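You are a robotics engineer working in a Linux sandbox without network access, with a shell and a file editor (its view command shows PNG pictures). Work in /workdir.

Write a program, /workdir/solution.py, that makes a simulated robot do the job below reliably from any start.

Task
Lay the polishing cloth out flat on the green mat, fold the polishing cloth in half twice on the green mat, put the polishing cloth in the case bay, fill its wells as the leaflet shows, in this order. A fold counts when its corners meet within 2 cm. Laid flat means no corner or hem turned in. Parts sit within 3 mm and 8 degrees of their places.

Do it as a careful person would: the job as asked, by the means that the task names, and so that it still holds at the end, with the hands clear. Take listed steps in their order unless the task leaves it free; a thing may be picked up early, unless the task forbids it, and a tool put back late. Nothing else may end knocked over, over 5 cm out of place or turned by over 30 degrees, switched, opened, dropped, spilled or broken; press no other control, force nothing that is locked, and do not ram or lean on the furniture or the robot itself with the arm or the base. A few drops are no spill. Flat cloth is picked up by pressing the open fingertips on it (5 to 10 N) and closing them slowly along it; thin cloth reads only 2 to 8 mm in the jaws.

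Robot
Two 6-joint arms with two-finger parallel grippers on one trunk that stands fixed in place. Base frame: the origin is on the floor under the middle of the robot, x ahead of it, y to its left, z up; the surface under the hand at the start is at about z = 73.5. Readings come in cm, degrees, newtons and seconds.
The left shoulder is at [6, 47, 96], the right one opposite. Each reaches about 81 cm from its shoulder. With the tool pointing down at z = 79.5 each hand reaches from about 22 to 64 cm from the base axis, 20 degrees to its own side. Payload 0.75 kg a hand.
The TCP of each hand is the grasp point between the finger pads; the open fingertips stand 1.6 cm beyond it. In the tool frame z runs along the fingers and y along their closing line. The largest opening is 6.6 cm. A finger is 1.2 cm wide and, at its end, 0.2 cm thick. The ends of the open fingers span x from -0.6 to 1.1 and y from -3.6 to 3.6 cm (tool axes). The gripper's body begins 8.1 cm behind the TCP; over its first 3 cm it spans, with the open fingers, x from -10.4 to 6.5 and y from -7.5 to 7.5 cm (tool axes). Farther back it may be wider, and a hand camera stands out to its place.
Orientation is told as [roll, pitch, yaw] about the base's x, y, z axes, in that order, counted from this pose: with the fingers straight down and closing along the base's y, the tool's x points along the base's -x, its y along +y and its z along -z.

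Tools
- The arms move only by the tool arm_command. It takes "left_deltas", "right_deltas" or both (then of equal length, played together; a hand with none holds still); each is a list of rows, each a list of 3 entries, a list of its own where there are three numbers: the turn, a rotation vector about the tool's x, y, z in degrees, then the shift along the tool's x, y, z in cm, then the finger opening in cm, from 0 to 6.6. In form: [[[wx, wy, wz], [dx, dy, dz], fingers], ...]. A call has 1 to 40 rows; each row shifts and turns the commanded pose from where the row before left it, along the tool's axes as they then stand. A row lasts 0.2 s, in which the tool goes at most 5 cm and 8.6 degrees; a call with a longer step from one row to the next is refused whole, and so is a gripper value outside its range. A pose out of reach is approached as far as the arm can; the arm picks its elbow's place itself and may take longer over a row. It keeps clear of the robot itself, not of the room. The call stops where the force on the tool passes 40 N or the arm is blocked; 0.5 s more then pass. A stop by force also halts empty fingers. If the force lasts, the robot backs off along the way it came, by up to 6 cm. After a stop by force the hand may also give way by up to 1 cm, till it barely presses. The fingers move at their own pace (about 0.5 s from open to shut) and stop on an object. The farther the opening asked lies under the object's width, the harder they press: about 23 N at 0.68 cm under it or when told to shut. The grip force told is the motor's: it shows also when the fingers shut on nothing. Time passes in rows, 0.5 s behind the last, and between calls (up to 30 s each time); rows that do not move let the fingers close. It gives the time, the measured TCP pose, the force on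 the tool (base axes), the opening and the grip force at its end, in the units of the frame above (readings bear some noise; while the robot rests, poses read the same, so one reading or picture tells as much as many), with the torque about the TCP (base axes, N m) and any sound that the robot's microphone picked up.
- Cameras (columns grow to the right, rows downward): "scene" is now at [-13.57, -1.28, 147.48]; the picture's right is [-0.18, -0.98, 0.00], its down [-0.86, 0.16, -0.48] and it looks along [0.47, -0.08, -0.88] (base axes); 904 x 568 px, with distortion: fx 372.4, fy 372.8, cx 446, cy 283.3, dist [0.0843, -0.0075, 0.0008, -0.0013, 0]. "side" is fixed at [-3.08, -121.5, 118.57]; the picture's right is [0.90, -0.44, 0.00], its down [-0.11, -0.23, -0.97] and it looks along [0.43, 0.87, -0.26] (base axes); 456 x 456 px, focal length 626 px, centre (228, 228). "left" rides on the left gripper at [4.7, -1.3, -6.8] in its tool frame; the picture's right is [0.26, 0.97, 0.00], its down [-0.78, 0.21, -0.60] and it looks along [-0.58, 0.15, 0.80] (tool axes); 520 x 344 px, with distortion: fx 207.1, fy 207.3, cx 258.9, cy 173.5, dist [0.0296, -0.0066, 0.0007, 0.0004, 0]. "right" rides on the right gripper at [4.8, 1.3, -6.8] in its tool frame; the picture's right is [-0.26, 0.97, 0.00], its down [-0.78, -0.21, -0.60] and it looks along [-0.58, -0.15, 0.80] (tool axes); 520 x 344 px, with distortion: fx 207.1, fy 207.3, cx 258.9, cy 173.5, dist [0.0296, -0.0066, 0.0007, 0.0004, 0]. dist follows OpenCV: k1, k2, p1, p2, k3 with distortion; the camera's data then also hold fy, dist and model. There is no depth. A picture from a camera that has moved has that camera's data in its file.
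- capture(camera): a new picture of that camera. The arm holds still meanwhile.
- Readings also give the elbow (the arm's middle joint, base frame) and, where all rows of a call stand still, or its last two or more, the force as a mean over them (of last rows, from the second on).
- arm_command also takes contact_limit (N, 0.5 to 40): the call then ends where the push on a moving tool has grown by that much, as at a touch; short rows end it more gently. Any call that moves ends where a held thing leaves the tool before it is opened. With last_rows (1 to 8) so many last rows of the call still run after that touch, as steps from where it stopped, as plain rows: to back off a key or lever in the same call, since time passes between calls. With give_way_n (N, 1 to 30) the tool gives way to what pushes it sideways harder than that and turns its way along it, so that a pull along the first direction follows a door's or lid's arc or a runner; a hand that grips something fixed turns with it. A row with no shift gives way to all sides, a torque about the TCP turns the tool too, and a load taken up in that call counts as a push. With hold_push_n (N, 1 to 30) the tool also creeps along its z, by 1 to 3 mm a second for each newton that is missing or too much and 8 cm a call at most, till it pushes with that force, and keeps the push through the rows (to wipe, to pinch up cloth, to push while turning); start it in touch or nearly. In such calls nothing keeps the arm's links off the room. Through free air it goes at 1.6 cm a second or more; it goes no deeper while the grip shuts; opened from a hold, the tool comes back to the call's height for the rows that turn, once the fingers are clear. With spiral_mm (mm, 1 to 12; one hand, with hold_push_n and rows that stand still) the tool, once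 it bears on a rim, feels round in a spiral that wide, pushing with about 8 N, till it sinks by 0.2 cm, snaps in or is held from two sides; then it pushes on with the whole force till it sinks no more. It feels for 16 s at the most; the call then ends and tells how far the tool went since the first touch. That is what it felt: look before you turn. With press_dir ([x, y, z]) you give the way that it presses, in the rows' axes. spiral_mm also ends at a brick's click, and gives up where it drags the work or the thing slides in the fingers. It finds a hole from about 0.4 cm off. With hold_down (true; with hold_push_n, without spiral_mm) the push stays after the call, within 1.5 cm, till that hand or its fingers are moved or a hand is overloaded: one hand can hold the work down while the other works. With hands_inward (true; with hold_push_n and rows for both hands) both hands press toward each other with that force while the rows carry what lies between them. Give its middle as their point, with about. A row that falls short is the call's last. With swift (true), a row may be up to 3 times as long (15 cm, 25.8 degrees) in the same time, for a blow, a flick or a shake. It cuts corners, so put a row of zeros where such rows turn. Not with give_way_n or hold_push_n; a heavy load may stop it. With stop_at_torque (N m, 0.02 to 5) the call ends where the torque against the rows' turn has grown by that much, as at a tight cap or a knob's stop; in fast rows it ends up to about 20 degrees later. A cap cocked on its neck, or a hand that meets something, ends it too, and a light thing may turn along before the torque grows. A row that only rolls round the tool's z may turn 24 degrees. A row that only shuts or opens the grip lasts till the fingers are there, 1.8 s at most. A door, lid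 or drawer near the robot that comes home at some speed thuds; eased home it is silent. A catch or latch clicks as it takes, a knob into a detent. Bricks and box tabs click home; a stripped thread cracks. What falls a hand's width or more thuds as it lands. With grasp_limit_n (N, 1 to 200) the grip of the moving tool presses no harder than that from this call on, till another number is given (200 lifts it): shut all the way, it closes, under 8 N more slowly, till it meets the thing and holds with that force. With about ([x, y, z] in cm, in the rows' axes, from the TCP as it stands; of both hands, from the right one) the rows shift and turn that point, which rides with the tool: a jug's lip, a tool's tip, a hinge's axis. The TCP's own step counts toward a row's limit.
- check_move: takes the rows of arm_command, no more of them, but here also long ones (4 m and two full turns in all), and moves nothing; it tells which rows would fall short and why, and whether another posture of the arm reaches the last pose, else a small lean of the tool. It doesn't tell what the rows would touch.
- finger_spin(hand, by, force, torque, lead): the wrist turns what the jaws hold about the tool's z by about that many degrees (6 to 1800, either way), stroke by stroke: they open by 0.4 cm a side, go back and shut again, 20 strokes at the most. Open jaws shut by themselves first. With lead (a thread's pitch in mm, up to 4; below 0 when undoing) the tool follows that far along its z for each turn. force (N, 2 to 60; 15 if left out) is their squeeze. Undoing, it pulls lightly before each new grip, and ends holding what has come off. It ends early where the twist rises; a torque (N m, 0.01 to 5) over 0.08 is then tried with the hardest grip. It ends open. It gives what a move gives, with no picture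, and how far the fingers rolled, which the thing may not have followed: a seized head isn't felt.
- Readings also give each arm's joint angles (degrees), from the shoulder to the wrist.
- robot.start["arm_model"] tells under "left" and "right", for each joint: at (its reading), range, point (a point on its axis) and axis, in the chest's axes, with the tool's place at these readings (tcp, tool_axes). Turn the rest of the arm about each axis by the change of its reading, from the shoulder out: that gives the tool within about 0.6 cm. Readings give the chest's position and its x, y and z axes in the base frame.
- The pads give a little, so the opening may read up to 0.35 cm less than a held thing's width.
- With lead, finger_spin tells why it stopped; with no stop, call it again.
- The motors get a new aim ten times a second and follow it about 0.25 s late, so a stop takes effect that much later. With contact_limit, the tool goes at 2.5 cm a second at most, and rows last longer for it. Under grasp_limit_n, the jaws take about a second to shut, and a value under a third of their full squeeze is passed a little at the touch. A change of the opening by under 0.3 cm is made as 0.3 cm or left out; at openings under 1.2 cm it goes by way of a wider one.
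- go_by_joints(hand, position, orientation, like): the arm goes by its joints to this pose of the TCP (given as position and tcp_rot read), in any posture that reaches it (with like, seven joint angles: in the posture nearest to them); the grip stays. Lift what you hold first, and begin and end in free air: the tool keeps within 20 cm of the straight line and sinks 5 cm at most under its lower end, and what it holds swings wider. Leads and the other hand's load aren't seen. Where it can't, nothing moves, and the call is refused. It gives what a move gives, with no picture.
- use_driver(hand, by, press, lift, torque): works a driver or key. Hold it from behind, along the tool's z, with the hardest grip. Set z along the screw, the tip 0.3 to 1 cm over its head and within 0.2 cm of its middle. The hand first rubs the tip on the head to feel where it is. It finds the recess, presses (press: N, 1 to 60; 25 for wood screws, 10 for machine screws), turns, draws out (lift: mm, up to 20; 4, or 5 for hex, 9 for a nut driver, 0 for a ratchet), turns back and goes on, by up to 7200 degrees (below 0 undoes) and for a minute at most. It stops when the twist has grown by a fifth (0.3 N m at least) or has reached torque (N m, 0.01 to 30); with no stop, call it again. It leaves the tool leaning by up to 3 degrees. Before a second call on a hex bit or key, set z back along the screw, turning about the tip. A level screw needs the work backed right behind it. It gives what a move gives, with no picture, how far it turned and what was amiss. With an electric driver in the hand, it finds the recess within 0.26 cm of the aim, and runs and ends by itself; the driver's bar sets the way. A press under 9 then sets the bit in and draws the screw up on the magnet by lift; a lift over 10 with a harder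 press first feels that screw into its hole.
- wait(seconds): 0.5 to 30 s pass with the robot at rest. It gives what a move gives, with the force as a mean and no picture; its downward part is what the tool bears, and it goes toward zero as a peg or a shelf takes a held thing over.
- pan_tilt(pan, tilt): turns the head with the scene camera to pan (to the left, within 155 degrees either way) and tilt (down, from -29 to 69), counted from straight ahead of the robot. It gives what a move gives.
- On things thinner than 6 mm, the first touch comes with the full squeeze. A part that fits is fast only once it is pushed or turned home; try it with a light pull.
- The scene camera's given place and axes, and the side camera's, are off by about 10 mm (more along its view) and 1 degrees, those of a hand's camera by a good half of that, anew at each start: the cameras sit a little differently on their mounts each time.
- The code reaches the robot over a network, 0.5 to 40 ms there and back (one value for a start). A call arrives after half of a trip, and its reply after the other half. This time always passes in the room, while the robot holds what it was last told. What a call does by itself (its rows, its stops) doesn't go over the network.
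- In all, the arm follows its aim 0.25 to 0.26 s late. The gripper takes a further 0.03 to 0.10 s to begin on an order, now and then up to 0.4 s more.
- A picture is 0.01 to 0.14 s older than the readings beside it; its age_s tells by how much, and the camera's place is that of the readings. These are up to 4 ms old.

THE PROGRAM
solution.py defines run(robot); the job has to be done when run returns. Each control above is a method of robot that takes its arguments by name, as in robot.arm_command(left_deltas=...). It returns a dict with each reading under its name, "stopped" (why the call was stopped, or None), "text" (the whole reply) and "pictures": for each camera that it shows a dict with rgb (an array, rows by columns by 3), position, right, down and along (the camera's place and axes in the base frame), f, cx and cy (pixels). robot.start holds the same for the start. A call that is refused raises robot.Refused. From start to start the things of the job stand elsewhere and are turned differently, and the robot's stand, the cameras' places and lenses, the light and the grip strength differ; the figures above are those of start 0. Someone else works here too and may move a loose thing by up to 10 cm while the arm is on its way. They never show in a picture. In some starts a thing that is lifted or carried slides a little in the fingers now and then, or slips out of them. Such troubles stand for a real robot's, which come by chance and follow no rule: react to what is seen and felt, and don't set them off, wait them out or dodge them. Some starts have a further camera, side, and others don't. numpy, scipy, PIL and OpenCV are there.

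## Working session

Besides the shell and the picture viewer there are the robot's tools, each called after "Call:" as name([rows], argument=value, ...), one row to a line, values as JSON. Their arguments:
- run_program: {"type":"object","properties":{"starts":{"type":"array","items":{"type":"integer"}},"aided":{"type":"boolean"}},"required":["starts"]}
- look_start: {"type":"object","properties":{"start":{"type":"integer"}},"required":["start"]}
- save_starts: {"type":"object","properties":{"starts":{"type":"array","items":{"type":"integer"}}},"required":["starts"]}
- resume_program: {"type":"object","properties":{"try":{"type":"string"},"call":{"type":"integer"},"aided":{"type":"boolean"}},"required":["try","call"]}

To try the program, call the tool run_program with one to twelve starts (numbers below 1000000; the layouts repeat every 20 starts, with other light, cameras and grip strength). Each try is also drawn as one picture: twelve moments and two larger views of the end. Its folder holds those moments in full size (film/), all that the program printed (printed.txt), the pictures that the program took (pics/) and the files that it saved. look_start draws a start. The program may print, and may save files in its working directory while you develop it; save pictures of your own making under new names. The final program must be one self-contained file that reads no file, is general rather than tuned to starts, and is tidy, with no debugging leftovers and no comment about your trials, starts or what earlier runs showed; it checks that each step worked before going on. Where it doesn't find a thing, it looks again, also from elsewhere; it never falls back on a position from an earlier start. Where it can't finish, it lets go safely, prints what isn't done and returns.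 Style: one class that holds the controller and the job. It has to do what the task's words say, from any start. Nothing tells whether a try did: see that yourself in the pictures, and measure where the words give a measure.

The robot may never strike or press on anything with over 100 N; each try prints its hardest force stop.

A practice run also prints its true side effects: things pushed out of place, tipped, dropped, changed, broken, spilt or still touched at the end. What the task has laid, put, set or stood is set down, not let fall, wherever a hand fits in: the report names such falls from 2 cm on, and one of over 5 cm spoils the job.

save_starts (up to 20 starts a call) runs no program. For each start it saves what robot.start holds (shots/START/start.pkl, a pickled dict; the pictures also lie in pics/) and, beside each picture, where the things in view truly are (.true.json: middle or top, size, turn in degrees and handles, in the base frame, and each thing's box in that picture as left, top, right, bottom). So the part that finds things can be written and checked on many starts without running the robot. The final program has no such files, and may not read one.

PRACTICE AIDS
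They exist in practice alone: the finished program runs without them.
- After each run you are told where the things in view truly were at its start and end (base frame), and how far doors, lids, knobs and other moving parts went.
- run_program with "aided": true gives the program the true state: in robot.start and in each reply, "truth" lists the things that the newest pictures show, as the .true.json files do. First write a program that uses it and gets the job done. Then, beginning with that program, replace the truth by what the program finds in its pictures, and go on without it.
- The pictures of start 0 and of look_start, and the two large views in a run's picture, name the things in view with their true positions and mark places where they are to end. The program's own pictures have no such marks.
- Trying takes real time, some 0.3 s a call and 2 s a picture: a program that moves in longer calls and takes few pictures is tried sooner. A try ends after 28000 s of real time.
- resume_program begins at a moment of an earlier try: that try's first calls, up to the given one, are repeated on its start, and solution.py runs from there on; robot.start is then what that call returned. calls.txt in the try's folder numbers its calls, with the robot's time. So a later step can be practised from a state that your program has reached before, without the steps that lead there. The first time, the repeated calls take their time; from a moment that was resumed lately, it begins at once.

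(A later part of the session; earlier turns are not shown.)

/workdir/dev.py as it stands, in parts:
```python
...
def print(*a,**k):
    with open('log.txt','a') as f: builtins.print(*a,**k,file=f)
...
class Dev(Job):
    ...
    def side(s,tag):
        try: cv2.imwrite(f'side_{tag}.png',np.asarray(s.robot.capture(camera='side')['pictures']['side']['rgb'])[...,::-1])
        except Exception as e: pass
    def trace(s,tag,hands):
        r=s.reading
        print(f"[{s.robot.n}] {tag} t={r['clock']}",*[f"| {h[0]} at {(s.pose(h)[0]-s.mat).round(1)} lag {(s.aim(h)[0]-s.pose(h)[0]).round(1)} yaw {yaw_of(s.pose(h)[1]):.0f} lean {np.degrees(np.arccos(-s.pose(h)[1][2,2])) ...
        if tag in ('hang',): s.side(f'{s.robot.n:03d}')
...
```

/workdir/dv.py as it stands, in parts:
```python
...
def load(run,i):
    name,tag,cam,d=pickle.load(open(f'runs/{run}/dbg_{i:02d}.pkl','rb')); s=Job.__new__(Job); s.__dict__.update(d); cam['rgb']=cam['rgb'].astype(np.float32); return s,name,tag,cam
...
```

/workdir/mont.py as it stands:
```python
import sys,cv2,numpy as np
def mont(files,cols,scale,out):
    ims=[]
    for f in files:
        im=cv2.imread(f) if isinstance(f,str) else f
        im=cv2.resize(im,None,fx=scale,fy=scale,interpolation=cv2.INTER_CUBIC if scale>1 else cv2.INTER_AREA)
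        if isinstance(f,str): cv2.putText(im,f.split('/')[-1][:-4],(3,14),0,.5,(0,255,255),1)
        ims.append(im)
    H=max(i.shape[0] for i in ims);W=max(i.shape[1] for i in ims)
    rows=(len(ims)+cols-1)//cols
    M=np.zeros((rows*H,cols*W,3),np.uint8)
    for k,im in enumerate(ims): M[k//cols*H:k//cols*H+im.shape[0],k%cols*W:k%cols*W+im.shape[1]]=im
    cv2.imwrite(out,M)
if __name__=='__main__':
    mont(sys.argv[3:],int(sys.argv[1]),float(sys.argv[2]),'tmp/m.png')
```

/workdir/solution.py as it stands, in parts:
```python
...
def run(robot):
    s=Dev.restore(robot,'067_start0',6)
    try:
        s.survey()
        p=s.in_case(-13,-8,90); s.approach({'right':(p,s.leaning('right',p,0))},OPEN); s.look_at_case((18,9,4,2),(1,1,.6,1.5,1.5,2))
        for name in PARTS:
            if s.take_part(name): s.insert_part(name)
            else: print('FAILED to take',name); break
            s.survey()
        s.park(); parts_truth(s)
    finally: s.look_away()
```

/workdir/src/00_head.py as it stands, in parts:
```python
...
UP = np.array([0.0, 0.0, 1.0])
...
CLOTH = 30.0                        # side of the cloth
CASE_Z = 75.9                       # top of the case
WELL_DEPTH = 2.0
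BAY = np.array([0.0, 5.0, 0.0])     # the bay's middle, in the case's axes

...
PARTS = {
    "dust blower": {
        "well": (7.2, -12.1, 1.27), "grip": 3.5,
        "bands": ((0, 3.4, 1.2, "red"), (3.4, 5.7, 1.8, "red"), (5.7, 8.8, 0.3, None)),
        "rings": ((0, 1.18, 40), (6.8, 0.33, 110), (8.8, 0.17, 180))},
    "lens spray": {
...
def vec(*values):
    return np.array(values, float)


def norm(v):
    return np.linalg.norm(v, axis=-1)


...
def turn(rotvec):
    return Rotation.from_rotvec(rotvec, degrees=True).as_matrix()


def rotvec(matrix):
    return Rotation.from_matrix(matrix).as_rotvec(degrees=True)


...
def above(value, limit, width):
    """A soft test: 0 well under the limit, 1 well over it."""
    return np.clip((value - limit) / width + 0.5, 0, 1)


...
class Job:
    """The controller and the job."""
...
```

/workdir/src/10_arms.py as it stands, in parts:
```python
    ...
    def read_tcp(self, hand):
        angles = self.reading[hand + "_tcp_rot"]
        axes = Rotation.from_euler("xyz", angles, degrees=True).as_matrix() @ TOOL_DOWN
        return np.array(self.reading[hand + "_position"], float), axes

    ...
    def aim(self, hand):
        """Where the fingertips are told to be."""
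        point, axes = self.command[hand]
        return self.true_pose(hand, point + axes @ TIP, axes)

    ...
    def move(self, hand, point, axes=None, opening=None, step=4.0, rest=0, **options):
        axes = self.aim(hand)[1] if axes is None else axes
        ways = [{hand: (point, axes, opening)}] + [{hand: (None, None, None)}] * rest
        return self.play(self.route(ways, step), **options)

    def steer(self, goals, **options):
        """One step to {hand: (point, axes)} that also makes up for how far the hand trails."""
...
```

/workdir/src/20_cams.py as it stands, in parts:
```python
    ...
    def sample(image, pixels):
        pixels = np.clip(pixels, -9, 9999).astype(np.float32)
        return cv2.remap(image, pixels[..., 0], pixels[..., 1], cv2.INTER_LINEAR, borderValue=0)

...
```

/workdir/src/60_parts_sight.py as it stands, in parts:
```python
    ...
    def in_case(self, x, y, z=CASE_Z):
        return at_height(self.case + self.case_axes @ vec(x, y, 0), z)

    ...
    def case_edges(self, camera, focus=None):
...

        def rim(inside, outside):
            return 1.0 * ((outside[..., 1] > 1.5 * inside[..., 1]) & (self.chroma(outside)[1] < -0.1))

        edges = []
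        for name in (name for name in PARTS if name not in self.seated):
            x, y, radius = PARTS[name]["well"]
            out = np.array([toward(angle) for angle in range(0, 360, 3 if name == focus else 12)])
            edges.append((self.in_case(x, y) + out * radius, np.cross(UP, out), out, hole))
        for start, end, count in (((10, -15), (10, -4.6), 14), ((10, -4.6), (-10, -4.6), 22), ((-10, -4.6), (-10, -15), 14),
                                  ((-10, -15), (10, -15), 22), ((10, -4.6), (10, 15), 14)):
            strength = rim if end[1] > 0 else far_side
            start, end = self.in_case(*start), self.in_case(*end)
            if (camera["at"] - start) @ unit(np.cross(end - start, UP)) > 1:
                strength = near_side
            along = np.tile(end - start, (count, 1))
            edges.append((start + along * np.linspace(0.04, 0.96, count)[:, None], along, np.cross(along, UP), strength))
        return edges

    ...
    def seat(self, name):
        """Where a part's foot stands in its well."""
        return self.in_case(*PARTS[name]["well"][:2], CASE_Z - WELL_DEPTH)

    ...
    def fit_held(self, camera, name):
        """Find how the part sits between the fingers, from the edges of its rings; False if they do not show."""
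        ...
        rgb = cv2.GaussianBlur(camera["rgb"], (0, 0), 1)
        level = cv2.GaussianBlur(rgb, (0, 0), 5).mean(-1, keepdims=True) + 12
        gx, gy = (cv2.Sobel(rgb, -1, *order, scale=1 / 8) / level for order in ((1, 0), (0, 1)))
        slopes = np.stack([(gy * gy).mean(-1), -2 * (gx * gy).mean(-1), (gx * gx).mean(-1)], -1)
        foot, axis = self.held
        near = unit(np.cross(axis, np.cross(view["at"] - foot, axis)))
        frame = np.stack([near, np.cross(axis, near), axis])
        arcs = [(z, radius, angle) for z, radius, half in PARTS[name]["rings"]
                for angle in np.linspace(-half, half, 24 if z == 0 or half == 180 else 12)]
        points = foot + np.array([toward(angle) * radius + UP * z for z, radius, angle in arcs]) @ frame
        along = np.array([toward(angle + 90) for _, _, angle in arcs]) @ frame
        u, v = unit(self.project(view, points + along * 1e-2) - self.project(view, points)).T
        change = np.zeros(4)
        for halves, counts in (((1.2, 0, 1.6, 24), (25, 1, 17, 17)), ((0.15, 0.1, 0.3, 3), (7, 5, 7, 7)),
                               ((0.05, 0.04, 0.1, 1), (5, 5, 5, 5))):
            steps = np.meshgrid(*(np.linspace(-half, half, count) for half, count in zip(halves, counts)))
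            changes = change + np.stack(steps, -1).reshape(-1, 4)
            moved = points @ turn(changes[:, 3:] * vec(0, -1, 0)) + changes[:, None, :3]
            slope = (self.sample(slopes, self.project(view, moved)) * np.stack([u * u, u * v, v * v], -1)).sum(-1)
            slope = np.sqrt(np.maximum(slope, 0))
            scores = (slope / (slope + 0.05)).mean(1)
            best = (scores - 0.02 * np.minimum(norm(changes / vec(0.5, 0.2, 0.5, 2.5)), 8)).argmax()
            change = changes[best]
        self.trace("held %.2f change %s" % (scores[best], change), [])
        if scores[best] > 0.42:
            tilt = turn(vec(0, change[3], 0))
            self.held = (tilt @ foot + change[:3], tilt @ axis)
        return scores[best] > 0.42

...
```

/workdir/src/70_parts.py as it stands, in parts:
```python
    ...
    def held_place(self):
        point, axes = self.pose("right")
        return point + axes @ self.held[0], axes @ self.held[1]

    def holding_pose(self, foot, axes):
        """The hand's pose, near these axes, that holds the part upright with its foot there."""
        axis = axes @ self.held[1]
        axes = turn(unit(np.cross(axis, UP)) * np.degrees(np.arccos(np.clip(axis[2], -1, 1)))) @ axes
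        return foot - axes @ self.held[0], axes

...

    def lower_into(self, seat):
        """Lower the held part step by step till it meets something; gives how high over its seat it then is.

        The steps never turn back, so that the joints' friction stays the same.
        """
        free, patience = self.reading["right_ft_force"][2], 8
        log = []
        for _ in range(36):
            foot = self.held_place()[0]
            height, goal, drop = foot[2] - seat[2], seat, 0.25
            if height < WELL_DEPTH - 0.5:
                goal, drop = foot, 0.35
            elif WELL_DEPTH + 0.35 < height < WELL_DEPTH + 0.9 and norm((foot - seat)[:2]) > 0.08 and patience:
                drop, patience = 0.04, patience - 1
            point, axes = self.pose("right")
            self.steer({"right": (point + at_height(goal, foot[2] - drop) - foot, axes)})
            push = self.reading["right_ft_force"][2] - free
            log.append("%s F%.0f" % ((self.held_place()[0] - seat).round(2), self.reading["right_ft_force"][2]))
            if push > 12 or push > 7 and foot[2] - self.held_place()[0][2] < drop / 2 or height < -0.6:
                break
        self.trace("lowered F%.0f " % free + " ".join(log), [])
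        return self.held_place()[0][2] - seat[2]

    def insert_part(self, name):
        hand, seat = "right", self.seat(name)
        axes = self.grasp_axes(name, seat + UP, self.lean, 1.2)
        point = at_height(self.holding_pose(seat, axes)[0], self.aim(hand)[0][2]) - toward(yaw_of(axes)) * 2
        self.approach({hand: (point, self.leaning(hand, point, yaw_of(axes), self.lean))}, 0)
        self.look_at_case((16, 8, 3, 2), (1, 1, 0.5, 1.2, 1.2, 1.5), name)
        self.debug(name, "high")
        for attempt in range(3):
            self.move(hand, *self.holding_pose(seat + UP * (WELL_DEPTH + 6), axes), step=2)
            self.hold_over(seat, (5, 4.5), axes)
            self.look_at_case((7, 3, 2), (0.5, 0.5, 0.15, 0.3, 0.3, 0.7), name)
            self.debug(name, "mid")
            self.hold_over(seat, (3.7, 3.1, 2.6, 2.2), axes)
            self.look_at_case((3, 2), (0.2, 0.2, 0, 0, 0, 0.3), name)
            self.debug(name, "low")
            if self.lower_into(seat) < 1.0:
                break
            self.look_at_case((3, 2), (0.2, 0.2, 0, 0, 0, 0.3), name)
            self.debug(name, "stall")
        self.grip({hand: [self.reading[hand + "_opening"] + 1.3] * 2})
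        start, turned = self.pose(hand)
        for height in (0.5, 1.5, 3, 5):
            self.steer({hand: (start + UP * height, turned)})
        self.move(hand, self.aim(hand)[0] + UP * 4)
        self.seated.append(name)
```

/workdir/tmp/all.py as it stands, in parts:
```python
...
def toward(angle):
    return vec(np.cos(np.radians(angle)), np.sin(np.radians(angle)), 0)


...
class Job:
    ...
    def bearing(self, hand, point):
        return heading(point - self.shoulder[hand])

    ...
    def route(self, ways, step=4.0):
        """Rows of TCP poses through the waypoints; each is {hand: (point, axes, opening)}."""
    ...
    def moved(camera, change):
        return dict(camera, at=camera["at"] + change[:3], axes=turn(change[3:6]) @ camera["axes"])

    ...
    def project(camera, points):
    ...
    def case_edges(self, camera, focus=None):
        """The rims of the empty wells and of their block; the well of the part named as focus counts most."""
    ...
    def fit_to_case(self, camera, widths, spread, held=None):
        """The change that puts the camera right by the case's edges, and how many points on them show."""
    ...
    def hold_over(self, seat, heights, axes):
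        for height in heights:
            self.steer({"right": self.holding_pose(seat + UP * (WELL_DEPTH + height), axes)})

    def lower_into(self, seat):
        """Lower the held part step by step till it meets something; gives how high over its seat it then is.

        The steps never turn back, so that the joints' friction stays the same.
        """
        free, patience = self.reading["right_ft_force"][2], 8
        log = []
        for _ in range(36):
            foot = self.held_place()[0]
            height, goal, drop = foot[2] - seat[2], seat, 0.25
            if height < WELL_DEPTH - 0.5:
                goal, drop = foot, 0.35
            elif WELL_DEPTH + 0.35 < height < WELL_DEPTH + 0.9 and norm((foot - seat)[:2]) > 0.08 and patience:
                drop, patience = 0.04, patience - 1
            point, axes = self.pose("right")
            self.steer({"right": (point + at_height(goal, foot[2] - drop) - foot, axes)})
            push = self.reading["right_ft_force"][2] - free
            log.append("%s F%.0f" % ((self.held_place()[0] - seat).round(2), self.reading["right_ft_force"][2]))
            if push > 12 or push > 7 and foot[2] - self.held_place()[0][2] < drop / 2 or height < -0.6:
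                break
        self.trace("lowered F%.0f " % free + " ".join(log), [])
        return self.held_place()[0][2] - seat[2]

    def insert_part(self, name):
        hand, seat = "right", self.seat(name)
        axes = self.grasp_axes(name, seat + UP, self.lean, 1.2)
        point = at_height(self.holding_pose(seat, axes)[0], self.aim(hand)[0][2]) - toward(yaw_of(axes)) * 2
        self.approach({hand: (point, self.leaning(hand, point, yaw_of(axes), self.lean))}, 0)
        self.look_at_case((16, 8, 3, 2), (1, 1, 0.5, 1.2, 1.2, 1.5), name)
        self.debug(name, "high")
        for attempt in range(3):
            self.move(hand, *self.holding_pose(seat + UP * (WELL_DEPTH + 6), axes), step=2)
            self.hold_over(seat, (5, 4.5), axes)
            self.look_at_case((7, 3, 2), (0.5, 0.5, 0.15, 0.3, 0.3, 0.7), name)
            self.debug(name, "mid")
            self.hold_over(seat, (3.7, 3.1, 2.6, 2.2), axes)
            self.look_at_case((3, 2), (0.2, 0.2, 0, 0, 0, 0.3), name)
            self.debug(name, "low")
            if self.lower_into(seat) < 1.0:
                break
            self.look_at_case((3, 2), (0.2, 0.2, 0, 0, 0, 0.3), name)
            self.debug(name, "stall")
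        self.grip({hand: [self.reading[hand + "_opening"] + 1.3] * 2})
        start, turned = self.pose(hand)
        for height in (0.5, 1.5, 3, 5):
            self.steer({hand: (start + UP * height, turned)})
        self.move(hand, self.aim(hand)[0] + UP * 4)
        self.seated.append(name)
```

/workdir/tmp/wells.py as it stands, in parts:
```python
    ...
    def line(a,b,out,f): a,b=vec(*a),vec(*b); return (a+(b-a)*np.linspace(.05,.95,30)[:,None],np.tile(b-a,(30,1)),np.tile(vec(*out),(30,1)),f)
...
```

View /workdir/tmp/m.png

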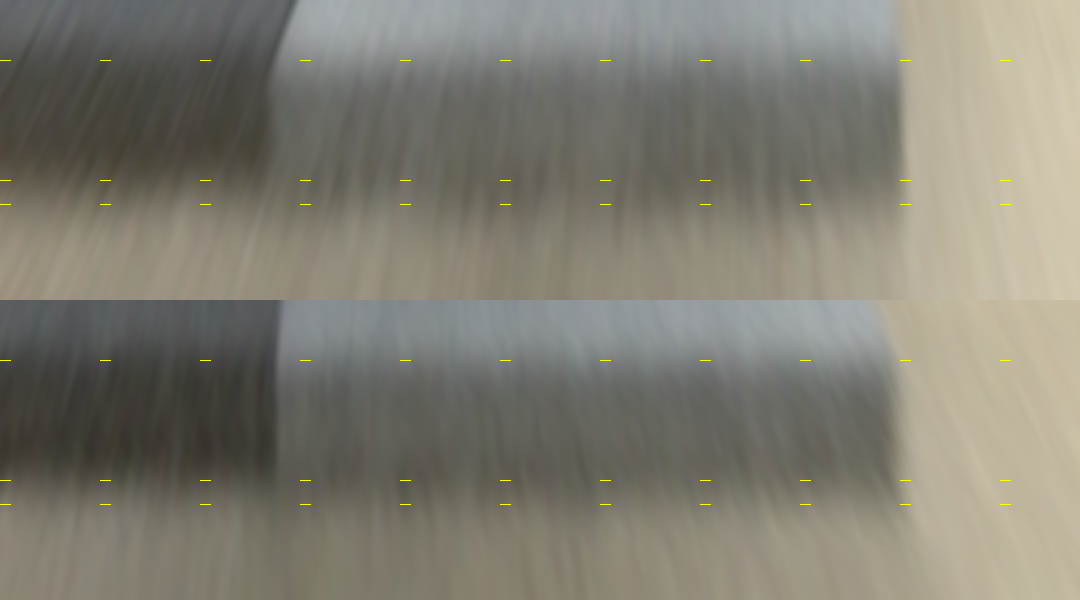

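```bash
cd /workdir; cat > tmp/x.py <<'EOF'
from dv import *
S=pickle.load(open('runs/073_start0/side.pkl','rb'))
s,name,tag,_=load('074_start0',0); s.reading['right_opening']=6.59; out=[]
for k in (1,3):
    c=S[k][1]
    ch,seen=s.fit_to_case(c,(20,10,4,2),vec(1,1,1,2,2,2)); c=s.moved(c,ch); print(ch,seen,(c['at']-s.case)@s.case_axes)
    y,z=np.meshgrid(np.arange(0,-18,-.0166667),np.arange(1,-4,-.0166667))
    X=s.case+np.stack([-10+0*y,y,z],-1)@s.case_axes.T
    im=np.clip(255*(cv2.remap(c['rgb'],*s.project(c,X).astype(np.float32).transpose(2,0,1),cv2.INTER_CUBIC).clip(0)/255)**.7,0,255).astype(np.uint8)[...,::-1].copy()
    for zz in (0,-2,-2.4): [cv2.line(im,(x,int((1-zz)*60)),(x+10,int((1-zz)*60)),(0,255,255)) for x in range(0,1080,100)]
    out.append(im)
    x,y=np.meshgrid(np.arange(12,-12,-.0222222),np.arange(-3,-17,-.0222222))
    if k==1:
        X=s.case+np.stack([x,y,0*y],-1)@s.case_axes.T
        top=np.clip(255*(cv2.remap(c['rgb'],*s.project(c,X).astype(np.float32).transpose(2,0,1),cv2.INTER_CUBIC).clip(0)/255)**.7,0,255).astype(np.uint8)[...,::-1].copy()
        for e in s.case_edges(c):
            for p in (e[0]-s.case)@s.case_axes: cv2.circle(top,(int((12-p[0])*45),int((-3-p[1])*45)),1,(0,255,255),-1)
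cv2.imwrite('tmp/m.png',np.vstack(out+[top[:,:1080]]))
EOF
rm -f tmp/m.png; python3 - < tmp/x.py
```

```text
[ 0.05  0.07 -0.12 -2.8  -2.45 -1.54] 292 [-27.87  -6.39  14.92]
[ 0.01  0.02 -0.14 -2.82 -2.27 -1.5 ] 292 [-24.12  -5.74  14.47]
```

View /workdir/tmp/m.png

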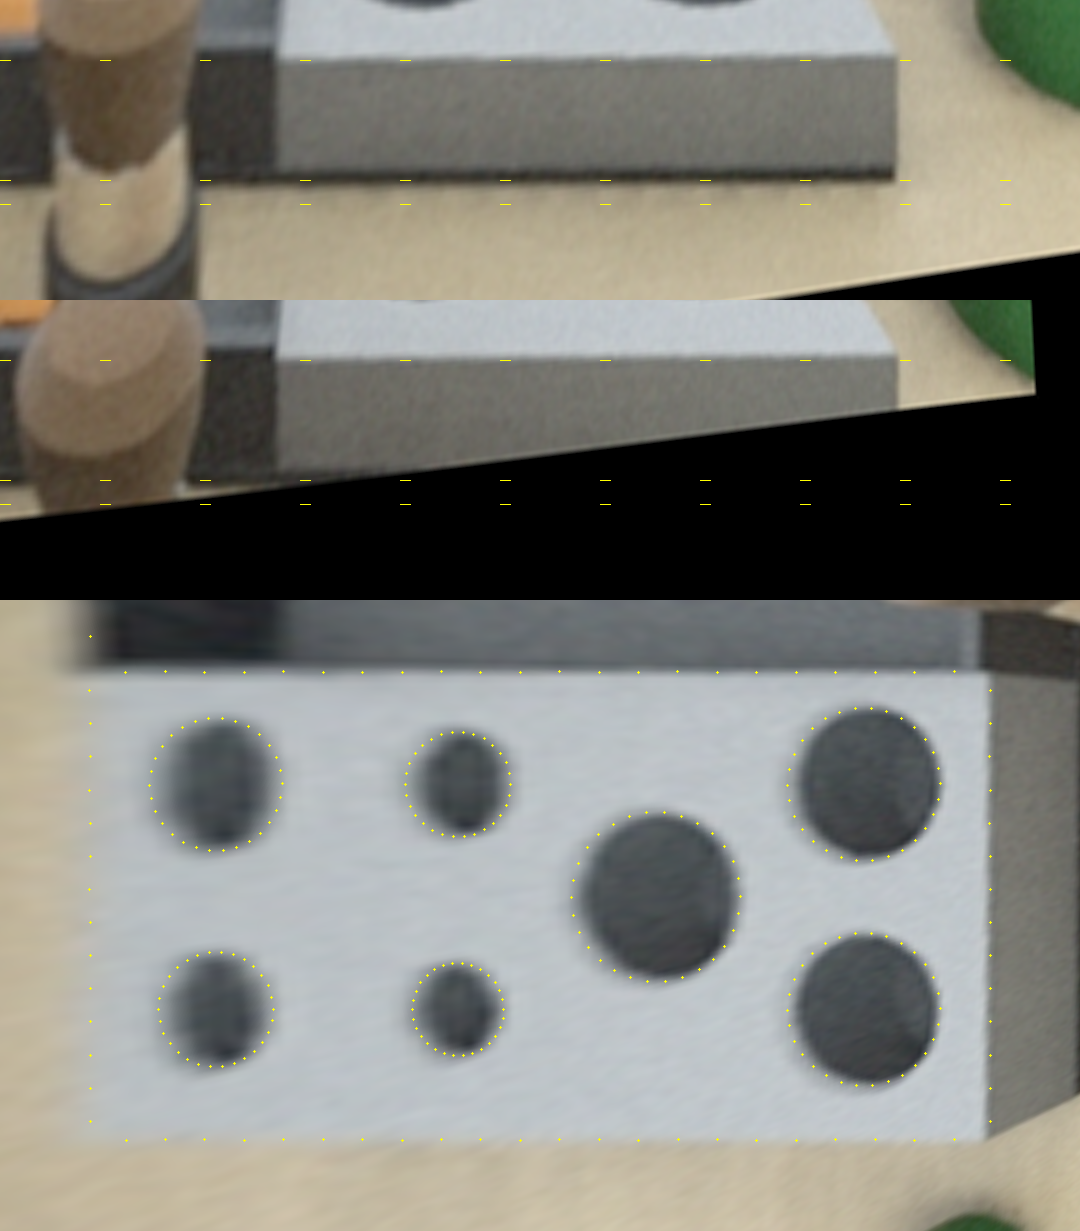

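```bash
cd /workdir; cat > tmp/ed.py <<'EOF'
def sub(p,a,b,n=1):
    p={'H':'src/00_head.py','A':'src/10_arms.py','C':'src/20_cams.py','CS':'src/30_cloth_sight.py','CH':'src/40_cloth_hand.py','FL':'src/45_flat.py','FO':'src/50_fold.py','S':'src/60_parts_sight.py','P':'src/70_parts.py','J':'src/90_job.py'}.get(p,p)
    t=open(p).read(); assert t.count(a)==n,(p,a,t.count(a)); open(p,'w').write(t.replace(a,b))
def put(p,name,text):
    """Replace the method name (with its decorator) by text."""
    import re
    p={'H':'src/00_head.py','A':'src/10_arms.py','C':'src/20_cams.py','CS':'src/30_cloth_sight.py','CH':'src/40_cloth_hand.py','FL':'src/45_flat.py','FO':'src/50_fold.py','S':'src/60_parts_sight.py','P':'src/70_parts.py','J':'src/90_job.py'}.get(p,p)
    t=open(p).read(); m=re.search(r'(    @staticmethod\n)?    def %s\(.*?(?=\n\n    (?:def |@|# -)|\Z)'%name,t,re.S); assert m,name
    new=t[:m.start()]+text.strip('\n')+t[m.end():] if text.strip() else t[:m.start()].rstrip('\n')+t[m.end():]
    open(p,'w').write(new.rstrip('\n')+'\n')
EOF
python3 - <<'EOF'
exec(open('tmp/ed.py').read())
sub('H','''CASE_Z = 75.9                       # top of the case
WELL_DEPTH = 2.0
''','''CASE_Z = 75.7                       # top of the case's block of wells
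FLOOR_Z = 73.9                      # floor of the wells and the bay
WELL_DEPTH = 1.68                   # below the chamfer
''')
sub('S','edges.append((self.in_case(x, y) + out * radius,','edges.append((self.in_case(x, y, FLOOR_Z + WELL_DEPTH) + out * radius,')
sub('S','''            strength = rim if end[1] > 0 else far_side
            start, end = self.in_case(*start), self.in_case(*end)
''','''            strength, z = (rim, CASE_Z + 0.2) if end[1] > 0 else (far_side, CASE_Z)
            start, end = self.in_case(*start, z), self.in_case(*end, z)
''')
sub('S','CASE_Z - WELL_DEPTH)','FLOOR_Z)')
sub('S','''            slope = (self.sample(slopes, self.project(view, moved)) * np.stack([u * u, u * v, v * v], -1)).sum(-1)
            slope = np.sqrt(np.maximum(slope, 0))
''','''            pixels = self.project(view, moved)
            slope = np.sqrt(np.abs((self.sample(slopes, pixels) * np.stack([u * u, u * v, v * v], -1)).sum(-1)))
            slope[:, :12] *= above(pixels[:, 18, 1] - pixels[:, 6, 1], 4, 2)[:, None]  # the ring over it may hide the foot
''')
sub('S','''np.linspace(-half, half, 24 if z == 0 or half == 180 else 12)]''','''np.linspace(-half, half, 12)]
        weights = np.array([2.0 if z == 0 or half == 180 else 1 for z, _, half in PARTS[name]["rings"]]).repeat(12)''')
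sub('S','scores = (slope / (slope + 0.05)).mean(1)','scores = slope / (slope + 0.05) @ weights / weights.sum()')
sub('S','np.linspace(-half, half, 12)]','np.linspace(-half, half, 20)]')
sub('S','.repeat(12)','.repeat(20)')
sub('S','slope[:, :12] *= above(pixels[:, 18, 1] - pixels[:, 6, 1], 4, 2)','slope[:, :20] *= above(pixels[:, 30, 1] - pixels[:, 10, 1], 4, 2)')
put('P','lower_into','''
    def lower_into(self, seat, axes):
        """Lower the held part step by step till it meets something; gives how high over its seat it then is.

        The steps never turn back, so that the joints' friction stays the same.
        """
        forces, patience = [], 8
        height = WELL_DEPTH + 2.2
        log = []
        while height > -0.8:
            foot = self.held_place()[0]
            if WELL_DEPTH + 0.4 < height < WELL_DEPTH + 0.9 and norm((foot - seat)[:2]) > 0.1 and patience:
                height, patience = height - 0.04, patience - 1
            else:
                height -= 0.25
            if foot[2] - seat[2] > WELL_DEPTH - 0.4:
                self.steer({"right": self.holding_pose(seat + UP * height, axes)})
            else:
                self.move("right", self.aim("right")[0] - UP * 0.35)
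                height = self.held_place()[0][2] - seat[2]
            forces.append(self.reading["right_ft_force"][2])
            log.append("%s F%.0f" % ((self.held_place()[0] - seat).round(2), self.reading["right_ft_force"][2]))
            if forces[-1] - max(forces[:4]) > 6:
                break
        self.trace("lowered " + " ".join(log), [])
        return self.held_place()[0][2] - seat[2]
''')
sub('P','if self.lower_into(seat) < 1.0:','if self.lower_into(seat, axes) < 0.8:')
EOF
cat > tmp/x.py <<'EOF'
from dv import *
Job.trace=lambda s,t,h:print(t,end=' | ')
for run,I in (('072_start0',(0,1,5,6,10,11,13,14,16,17,19,20,24,25)),('074_start0',(15,))):
  for i in I:
    s,name,tag,cam=load(run,i); print(name,tag,end=' ')
    if run[2]=='4': s.held=(vec(0,0,2.1),-UP)
    s.fit_held(cam,name)
    print(*s.fit_to_case(cam,(7,3,2),vec(.5,.5,.3,.5,.5,.7),name))
EOF
python3 - < tmp/x.py
cat >> dev.py <<'EOF'
def jac(s,h):
    m=s.robot.start['arm_model'][h]; q=np.array(s.reading[h+'_joint angles'])-m['at']; R=np.eye(3); t=np.zeros(3); cols=[]; p=s.read_tcp(h)[0]-s.robot.start['chest position']
    for i in range(7):
        a=R@np.array(m['axis'][i],float); o=R@np.array(m['point'][i],float)+t
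        if i!=2: cols.append(np.r_[np.cross(a,p-o)*np.pi/180,a])
        D=turn(a*q[i]); R=D@R; t=D@(t-o)+o
    return np.array(cols).T
_play=Job.play
def play(s,rows,**o):
    r=_play(s,rows,**o)
    if getattr(s,'jlog',None) is not None:
        h='right'; p,R=s.read_tcp(h); c,C=s.command[h]; J=jac(s,h)
        s.jlog.append((s.robot.n,np.array(s.reading[h+'_joint angles'])[[0,1,3,4,5,6]],np.linalg.solve(J,np.r_[c-p,rotvec(C@R.T)]),J,p,R,s.reading[h+'_ft_force']))
    return r
Dev.play=play
EOF
sed -i "s/    try:\$/    s.jlog=[]\n    try:/; s/    finally: s.look_away()/    finally: pickle.dump(s.jlog,open('jlog.pkl','wb')); s.look_away()/" solution.py; python3 -c "
import pickle; d=pickle.load(open('shots/0/start.pkl','rb')); print(d['arm_model']['right'])"
```

```text
dust blower high held 0.79 change [ 0.1  -0.03 -0.55 -1.5 ] | [ 0.04 -0.36 -0.3   0.98  0.14 -0.01] 115
dust blower low held 0.74 change [ 0.03 -0.1  -0.4   0.5 ] | [ 0.05 -0.13 -0.27  0.61  0.3  -0.13] 100
lens spray high held 0.59 change [ 0.3  -0.02 -0.45  0.  ] | [-0.01 -0.08 -0.26  0.21 -0.01  0.02] 69
lens spray low held 0.68 change [ 0.3  -0.02 -0.45  0.  ] | [ 0.14 -0.33 -0.31  1.38  0.54  0.1 ] 70
dusting brush high held 0.67 change [ 0.03  0.   -0.4   0.  ] | [ 0.23 -0.13 -0.23  0.35  0.68 -0.1 ] 97
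dusting brush low held 0.57 change [ 0.05 -0.02 -0.45  0.  ] | [-0.01  0.02 -0.28 -0.09 -0.03  0.07] 113
swab tube high held 0.59 change [-0.03 -0.02 -0.05  0.5 ] | [-0.07  0.12 -0.25 -0.3  -0.15  0.13] 96
swab tube low held 0.70 change [-0.03 -0.02 -0.05  0.5 ] | [ 0.02  0.14 -0.24 -0.5   0.11 -0.29] 83
grease pot high held 0.57 change [ 0.   -0.02 -0.2   0.  ] | [-0.02  0.04 -0.25 -0.13 -0.05 -0.01] 91
grease pot low held 0.74 change [-0.03 -0.02 -0.2   2.  ] | [-0.03 -0.01 -0.31 -0.08 -0.32 -0.66] 85
green filter high held 0.61 change [ 0.17 -0.08 -0.1   1.  ] | [-0.05 -0.13 -0.28  0.34 -0.15  0.03] 44
green filter low held 0.67 change [ 0.25 -0.05 -0.15 -0.5 ] | [ 0.16 -0.05 -0.1  -0.16  0.76  0.23] 80
red filter high held 0.66 change [ 0.12 -0.05 -0.1   0.5 ] | [ 0.07 -0.07 -0.15  0.19  0.22  0.04] 26
red filter low held 0.68 change [ 0.12 -0.03 -0.05  0.5 ] | [-0.01  0.37 -0.33 -1.3  -0.21 -0.36] 64
grease pot high held 0.56 change [-0.15 -0.03 -0.15 -0.5 ] | [-0.08  0.14 -0.27 -0.41 -0.18  0.1 ] 105
{'at': [30.65, 5.4, 0.0, 88.65, -0.04, 87.15, 30.44], 'range': [[-175.0, 175.0], [-104.0, 70.0], [0.0, 0.0], [2.0, 178.0], [-175.0, 175.0], [-105.0, 126.0], [-175.0, 175.0]], 'point': [[6.0, -47.0, -4.8], [6.0, -47.0, 0.0], [6.0, -47.0, 0.0], [13.53, -42.54, 29.31], [30.7, -32.37, 27.89], [39.28, -27.28, 27.18], [39.09, -27.4, 16.71]], 'axis': [[0.0, 0.0, 1.0], [-0.5097, 0.8603, 0.0], [0.0, 0.0, 0.0], [-0.5097, 0.8603, 0.0], [0.8582, 0.5085, -0.0707], [-0.5098, 0.8603, -0.0007], [-0.0178, -0.0113, -0.9998]], 'slides': [False, False, False, False, False, False, False], 'tcp': [38.93, -27.51, 7.21], 'tool_axes': [[-0.9999, -0.0027, 0.017], [-0.0029, 0.9999, -0.0112], [-0.017, -0.0113, -0.9998]]}
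```

Call:
resume_program(try="067_start0", call=181, aided=true)

```text
start 0: the program ran to its end; ended at 571 s after 392 calls; force stops 0; side effects: none; picture: runs/075_start0/film.png
truly, at the start (base frame, cm): polishing cloth middle [51.6, 38.3, 74.9], its own corners [[55.9, 45.3, 72.0], [48.5, 39.7, 73.6], [42.5, 30.1, 73.6], [62.6, 35.6, 73.6]], 27% lying open; green mat top [51.0, 6.0, 73.7], turned -90.0 degrees; case bay top [56.5, -25.0, 73.9], turned -90.0 degrees; lens spray middle [32.7, -27.9, 77.9], turned 76.0 degrees; dust blower middle [41.3, -27.2, 77.9], turned -83.0 degrees; swab tube middle [33.1, -17.2, 77.3], turned -169.0 degrees; dusting brush middle [42.0, -33.4, 77.1], turned -109.0 degrees; grease pot middle [41.3, -20.6, 75.3], turned 159.0 degrees; colour filter middle [36.6, -38.0, 75.1], turned -121.0 degrees; colour filter middle [49.2, -49.6, 75.1], turned 172.0 degrees; optics care case middle [56.5, -30.0, 74.7], turned -90.0 degrees; narrow copper plate middle [37.0, -49.5, 74.9], turned -90.0 degrees; wide copper plate middle [37.0, -54.5, 74.9], turned -90.0 degrees; plate rest middle [37.0, -58.5, 74.1], turned 0.0 degrees; wide copper plate middle [37.0, -61.3, 74.9], turned -90.0 degrees; lower cell frame middle [47.0, -60.0, 74.1], turned -90.0 degrees
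truly, at the end (base frame, cm): polishing cloth middle [55.5, -22.7, 74.3], its own corners [[63.1, -15.6, 74.6], [62.6, -15.7, 74.2], [62.6, -15.9, 74.0], [61.5, -15.5, 74.6]], 25% lying open; green mat top [51.0, 6.0, 73.7], turned -90.0 degrees; case bay top [56.5, -25.0, 73.9], turned -90.0 degrees; lens spray middle [63.8, -37.2, 78.3], turned 92.0 degrees; dust blower middle [63.7, -42.1, 78.3], turned -127.0 degrees; swab tube middle [58.4, -37.1, 77.7], turned 156.0 degrees; dusting brush middle [58.4, -42.2, 77.5], turned -123.0 degrees; grease pot middle [54.0, -39.7, 75.7], turned 132.0 degrees; colour filter middle [49.3, -37.3, 75.5], turned -124.0 degrees; colour filter middle [49.3, -42.2, 75.5], turned -179.0 degrees; narrow copper plate middle [37.0, -49.5, 74.9], turned -90.0 degrees; wide copper plate middle [37.0, -54.5, 74.9], turned -90.0 degrees; plate rest middle [37.0, -58.5, 74.1], turned 0.0 degrees; wide copper plate middle [37.0, -61.3, 74.9], turned -90.0 degrees; narrow copper plate middle [37.0, -66.7, 74.9], turned -90.0 degrees; lower cell frame middle [47.0, -60.0, 74.1], turned -90.0 degrees
```

```bash
cd /workdir; grep "lowered\|case None\|case (\|STOP\|TEXT" runs/075_start0/log.txt | sed 's/ t=[0-9.]*//; s/  */ /g; s/\[ /[/g; s/0\./\./g' | cut -c1-560; python3 - <<'EOF'
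import pickle,numpy as np
np.set_printoptions(precision=2,suppress=True,linewidth=200)
L=pickle.load(open('runs/075_start0/jlog.pkl','rb'))
from scipy.spatial.transform import Rotation
for a,b in list(zip(L,L[1:]))[2:45]:
    dq=np.linalg.solve(b[3],np.r_[b[4]-a[4],Rotation.from_matrix(b[5]@a[5].T).as_rotvec(degrees=True)])
    print(b[0],'dq',dq,'lag',b[2],'F',b[6])
EOF
```

```text
[228] lowered [-.04 .14 3.74] F2 [.24 -.1 3.67] F4 [-.07 -. 3. ] F2 [-.35 .02 2.58] F2 [-.04 .09 2.54] F1 [.29 .08 2.52] F2 [-.03 -.01 2.35] F1 [.13 -.02 2.27] F2 [.03 -.08 2.01] F3 [.03 -.07 1.92] F3 [-.08 -.08 1.77] F3 [-.08 -.12 1.02] F3 [-.08 -.12 .64] F3 [-.11 -.13 .36] F2 [-.07 -.17 .19] F6 [.01 -.14 .18] F9 [.13 -.12 .16] F11
[275] lowered [-.05 -.18 3.64] F3 [-.09 -.16 3.19] F1 [-.03 -.02 2.95] F1 [-.04 -.03 2.93] F2 [.06 .25 2.73] F2 [-.35 .1 2.18] F1 [-. -.02 2.29] F0 [.24 .02 2.32] F2 [.19 .05 1.95] F3 [-.12 . 1.99] F3 [.17 .11 1.95] F7 [.42 .22 1.86] F9 [.42 .24 1.84] F12
[303] lowered [-.02 -.05 3.59] F2 [-.11 -.08 3.15] F1 [-.29 -.15 2.94] F2 [.21 -.02 2.9 ] F2 [.17 -.09 2.85] F2 [.17 -.01 2.62] F3 [-.07 .03 2.27] F3 [-.18 .07 1.95] F2 [-.18 .11 1.88] F2 [.1 .17 1.85] F1 [.03 .13 1.68] F1 [.08 .11 1.45] F3 [.09 .07 1.09] F3 [.08 .06 .7 ] F4 [.08 .07 .46] F2 [.06 .03 .13] F4 [.07 .03 .11] F8 [.12 .05 .06] F10
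[342] lowered [-.03 -.13 2.69] F-4 [. -.07 3.2 ] F-4 [.07 -.03 3.2 ] F-4 [.06 .02 3.1 ] F-3 [.18 .08 3.1 ] F-1 [.11 .09 3.04] F3
[368] lowered [.11 .11 3.73] F1 [.2 -.05 3.58] F3 [.06 .04 3.15] F2 [.06 .06 2.96] F4 [.03 .06 2.74] F3 [-.01 .07 2.29] F3 [-.19 -.14 1.93] F3 [-.1 -.03 1.93] F1 [-.13 -.02 1.92] F2 [-.12 .04 1.9 ] F2 [.26 .03 1.89] F4 [.15 -.03 1.77] F9 [.06 -.05 .56] F3 [.06 -.04 .26] F4 [.07 -.05 .24] F9 [.09 -.05 .2 ] F12
[418] lowered [.46 .16 3.92] F3 [.01 .06 3.45] F2 [.03 .06 3.19] F4 [.04 .06 2.86] F2 [-.18 -.04 2.38] F2 [.01 -.09 2.37] F2 [-.03 -.16 2.19] F2 [-.13 -.13 1.96] F1 [-.07 -.06 1.96] F2 [.09 .04 1.95] F2 [.12 -.01 1.64] F2 [.12 .04 1.48] F3 [.01 .06 1.05] F3 [.02 .03 .65] F3 [.01 .03 .34] F3 [.03 .03 .04] F5 [.12 .04 .03] F8 [.24 .07 .02] F11
[466] lowered [.04 .22 3.65] F3 [-.15 .15 3.21] F2 [-.21 .08 3.11] F2 [-.11 . 2.79] F2 [-.14 -.03 2.59] F3 [-.07 -.06 2.34] F2 [.33 -.09 2.3 ] F3 [.19 -.02 2.1 ] F2 [.06 -.06 2.07] F2 [-.15 -.11 1.85] F3 [-.07 -.03 1.62] F4 [.09 -.01 1.25] F4 [.07 .04 .9 ] F3 [.06 .06 .57] F4 [.05 .01 .19] F4 [.06 .01 .17] F8 [.07 .01 .16] F14
[513] lowered [.1 -.15 3.58] F2 [-.13 -.05 3.36] F3 [-.26 -.07 3.01] F2 [-.33 -.16 2.7 ] F2 [-.07 -.04 2.66] F3 [.05 -.02 2.44] F2 [.19 .11 2.22] F3 [.25 .21 2.17] F3 [.21 .2 2.13] F3 [. -. 1.79] F3 [-.03 .06 1.61] F3 [-. -.05 1.3 ] F3 [-.03 -.07 1.03] F3 [-.08 -.11 .68] F4 [-.07 -.11 .29] F4 [-.08 -.13 .12] F6 [-.07 -.14 .11] F13
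[561] lowered [-.14 .08 3.62] F3 [.2 .04 3.44] F3 [.17 .01 3.23] F3 [-.18 -.03 2.72] F3 [-.29 -. 2.46] F1 [.13 .11 2.46] F2 [-.09 -.14 2.32] F2 [.09 -.1 2.25] F2 [.08 -.04 2.27] F2 [-.16 .04 1.99] F2 [.08 .14 1.88] F4 [.23 .1 1.63] F3 [.08 -.11 1.31] F2 [.06 -.12 1.06] F4 [.03 -.12 .73] F5 [.03 -.13 .33] F3 [.03 -.14 .06] F7 [.04 -.14 .05] F12
case None ('lens sp', [63.8, -37.2], 73.9, 0) ('dust bl', [63.7, -42.1], 73.9, 0) ('swab tu', [58.4, -37.1], 73.9, 0) ('dusting', [58.4, -42.2], 73.9, 0) ('grease ', [54.0, -39.7], 73.9, 0) ('colour ', [49.3, -37.3], 73.9, 0) ('colour ', [49.3, -42.2], 73.9, 0)
188 dq [ 0.36  1.04  1.1   0.12 -2.3   0.31] lag [ 0.27  0.48  0.25 -0.13 -0.04  0.27] F [2.1, -0.4, 3.4]
189 dq [ 0.25  1.4   0.66  0.06 -1.53  0.22] lag [ 0.29  0.5   0.2  -0.31  0.12  0.33] F [3.0, -0.8, 3.5]
191 dq [ 0.11  0.52  0.21 -0.44 -0.7   0.4 ] lag [ 0.21  0.48  0.32 -0.08  0.12  0.01] F [1.8, 0.1, 3.6]
192 dq [-0.06  1.39  0.54  0.08 -1.4  -0.09] lag [ 0.2   0.41  0.36  0.05 -0.29 -0.2 ] F [-0.7, -0.7, 3.2]
193 dq [ 0.06  1.39  0.1  -0.15 -2.03  0.11] lag [ 0.12  0.28  0.7   0.32 -0.45 -0.5 ] F [1.8, 0.8, 3.6]
194 dq [ 0.05  1.2   0.75 -0.03 -1.95 -0.09] lag [-0.    0.39  0.6   0.6  -0.4  -0.7 ] F [2.6, 0.0, 3.1]
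195 dq [-0.04  1.66  0.13  0.67 -1.68 -0.22] lag [-0.07  0.29  0.59  0.23 -0.38 -0.71] F [1.0, 1.4, 3.5]
196 dq [ 0.05  1.51 -0.    0.01 -1.51 -0.35] lag [-0.19  0.19  0.76 -0.18 -0.53 -0.34] F [1.0, 1.5, 3.4]
197 dq [-0.05  0.73  0.37 -0.67 -1.42 -0.01] lag [-0.25  0.32  0.63  0.03 -0.33  0.11] F [2.1, 0.8, 4.0]
198 dq [-0.12  0.34  0.18  0.36 -0.34  0.2 ] lag [-0.19  0.38  0.35 -0.12 -0.08  0.34] F [-0.4, 0.6, 3.2]
199 dq [-0.17  0.08  0.03  0.24  0.03  0.15] lag [-0.02  0.31  0.31 -0.35 -0.12  0.18] F [-2.9, -1.2, 5.1]
200 dq [  0.05 -10.43  -7.73   0.11  20.    -0.04] lag [-0.11 -0.86 -0.8  -0.32  0.5   0.06] F [-0.1, 0.4, -5.2]
201 dq [ -16.2    54.9  -102.9    -0.81   46.89   24.68] lag [ 0.06 -0.33  0.08 -0.24 -0.47  0.2 ] F [-18.7, -1.7, -2.1]
203 dq [-0.14  5.9  -3.92 -0.07 -1.37  0.31] lag [-0.33 -0.05 -0.45 -0.49 -0.2   0.22] F [-19.4, -1.8, -0.6]
204 dq [-0.48  0.51 -0.29 -0.23 -1.51  0.11] lag [-0.17 -0.01  0.2  -0.74 -0.3   0.38] F [-4.8, 0.0, 1.4]
205 dq [ 0.01  0.69  0.12 -0.6  -0.35  0.37] lag [-0.02 -0.34  1.08 -0.41 -0.71  0.21] F [3.1, 0.5, 2.5]
207 dq [-0.    0.19  1.78 -0.04 -2.16  0.09] lag [ 0.16 -0.36  0.66 -0.35 -0.38  0.18] F [5.5, -0.5, 2.2]
208 dq [ 0.25 -0.02  0.32 -0.05 -0.58  0.28] lag [ 0.1   0.03  0.36 -0.25 -0.27 -0.11] F [1.2, -0.3, 3.8]
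209 dq [ 0.    0.87  0.14  0.36 -0.65 -0.28] lag [ 0.04 -0.05  0.13 -0.52 -0.13 -0.09] F [-11.0, -1.6, 1.5]
210 dq [ 0.02  0.42 -0.25 -0.11 -0.27 -0.03] lag [-0.04 -0.27  0.37 -0.68 -0.22 -0.01] F [2.9, 0.3, 2.5]
212 dq [-0.01 -0.    0.08 -0.   -0.08 -0.01] lag [-0.11 -0.19  0.44 -0.86 -0.45  0.15] F [-8.5, -1.0, 2.0]
213 dq [-0.02  0.03  0.13 -0.61 -0.8   0.3 ] lag [-0.15  0.07  0.46 -0.43 -0.17  0.05] F [2.5, 0.5, 3.6]
214 dq [-0.01  0.37  0.54  0.36 -0.34  0.08] lag [-0.18  0.18  0.   -0.36  0.18 -0.12] F [-3.7, 0.6, 1.9]
215 dq [ 0.06  0.43 -0.02 -0.03  0.3   0.07] lag [-0.27  0.05 -0.34 -0.27 -0.07 -0.35] F [-14.9, -1.8, 1.9]
216 dq [-0.07  0.4  -0.72  0.28 -0.12 -0.16] lag [-0.28 -0.26  0.12 -0.46 -0.49 -0.42] F [-18.5, -2.0, 0.9]
217 dq [-0.01  0.01  0.07 -0.09 -0.87  0.04] lag [-0.29 -0.37  0.59 -0.56 -0.34 -0.5 ] F [6.9, 0.8, 1.8]
218 dq [-0.04  0.05  0.21  0.    0.43 -0.55] lag [-0.24 -0.49  0.86 -0.69 -0.66 -0.02] F [-6.1, -0.8, 1.2]
219 dq [-0.02  0.04  0.1  -0.04 -0.54  0.01] lag [-0.18 -0.44  1.1  -0.77 -0.73  0.46] F [5.6, 0.9, 2.2]
220 dq [ 0.01 -0.05  0.61 -0.15 -0.54  0.58] lag [-0.12 -0.29  0.71 -0.7  -0.29  0.37] F [5.8, 0.2, 2.6]
221 dq [ 0.02 -0.01  0.21 -0.02 -0.29  0.13] lag [-0.08  0.09  0.18 -0.61  0.16  0.16] F [0.0, 0.0, 2.6]
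222 dq [-0.    0.18 -0.07  0.03  0.19 -0.02] lag [-0.03  0.51 -0.21 -0.56  0.14 -0.02] F [-9.8, -1.6, 3.1]
223 dq [-0.04  1.01 -0.53  0.03 -0.18 -0.05] lag [ 0.07  0.18 -0.1  -0.56  0.06 -0.14] F [-15.6, -1.4, 2.8]
224 dq [-0.01  0.48 -0.19  0.01 -0.19 -0.  ] lag [ 0.08  0.04  0.12 -0.57 -0.11 -0.12] F [-13.5, -2.4, 3.4]
225 dq [ 0.    0.19  0.18 -0.01 -0.37  0.02] lag [ 0.08  0.19 -0.04 -0.58 -0.1  -0.11] F [-10.8, -0.6, 2.4]
226 dq [ 0.    0.26 -0.18 -0.11 -0.07  0.04] lag [ 0.08  0.27  0.15 -0.48 -0.38 -0.13] F [-8.1, -1.3, 5.6]
227 dq [-0.02  0.01  0.01  0.08 -0.23 -0.04] lag [ 0.1   0.6   0.16 -0.57 -0.5  -0.07] F [-12.5, -0.3, 9.2]
228 dq [ 0.02  0.01  0.02 -0.04 -0.32  0.05] lag [ 0.09  0.94  0.15 -0.54 -0.53 -0.1 ] F [-11.6, -1.2, 11.3]
229 dq [-0.    1.26 -0.13  0.01 -0.02 -0.1 ] lag [ 0.09 -0.26  0.17 -0.55 -0.46  0.01] F [-8.1, -0.7, 2.8]
230 dq [ 0.02  0.05 -0.12 -0.06  0.49  0.13] lag [ 0.06 -0.83  0.33 -0.48 -0.47 -0.16] F [-11.3, -2.0, 2.3]
231 dq [-0.02 -0.49 -0.03  0.27  0.78 -0.45] lag [ 0.04 -1.89  0.48 -0.64 -0.24  0.07] F [12.0, 0.9, -4.3]
232 dq [ 0.03 -1.94 -0.66 -0.19  2.52  0.09] lag [-0.02 -2.05  0.37 -0.56 -0.6   0.06] F [5.7, 0.1, -5.1]
233 dq [ 0.02 -1.87 -0.61 -0.16  1.7  -0.01] lag [-0.11 -1.83 -0.13 -0.27 -0.17 -0.07] F [-0.1, 0.4, -6.2]
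234 dq [ 0.03 -1.57 -4.73  0.23  6.18 -0.15] lag [-0.13 -1.67 -0.34 -0.36  0.04 -0.27] F [-1.1, 0.3, -4.3]
```

```bash
cd /workdir; python3 - <<'EOF'
exec(open('tmp/ed.py').read())
put('P','lower_into','''
    def lower_into(self, seat):
        """Lower the held part into its well till it meets something; gives how high over its seat it then is.

        The joints stick and slip under small corrections but repeat a whole stroke well, so the stroke
        is rehearsed over the well till it ends at its middle, and only then carried through.
        """
        hand, mark = "right", seat + UP * (WELL_DEPTH + 0.55)
        end, axes = self.aim(hand)
        end = end + mark - self.held_place()[0]
        out = self.bearing(hand, seat)
        aside = UP * 2.4 - toward(out) * 0.9 + toward(out + 90) * 1.1

        def stroke(depth):
            self.play(self.route([{hand: (point, axes, None)} for point in
                                  (end + UP * 2, end + aside, end + aside, end + UP * 1.6, end - UP * depth)], 0.55))

        log = []
        for count in range(6):
            stroke(0)
            miss = self.held_place()[0] - mark
            log.append("%s F%.0f" % (miss.round(2), self.reading["right_ft_force"][2]))
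            end = end - miss * (1 if count < 2 else 0.6)
            if norm(miss[:2]) < 0.08 and count:
                break
        free = self.reading[hand + "_ft_force"][2]
        stroke(1.1)
        for _ in range(9):
            log.append("%s F%.0f" % ((self.held_place()[0] - seat).round(2), self.reading["right_ft_force"][2]))
            if self.reading[hand + "_ft_force"][2] - free > 7:
                break
            self.move(hand, self.aim(hand)[0] - UP * 0.4)
        self.trace("lowered " + " ".join(log), [])
        return self.held_place()[0][2] - seat[2]
''')
sub('P','if self.lower_into(seat, axes) < 0.8:','if self.lower_into(seat) < 0.8:')
sub('P','self.hold_over(seat, (3.7, 3.1, 2.6, 2.2), axes)','self.hold_over(seat, (3.3, 2.4), axes)')
EOF
```

```text
(no output)
```

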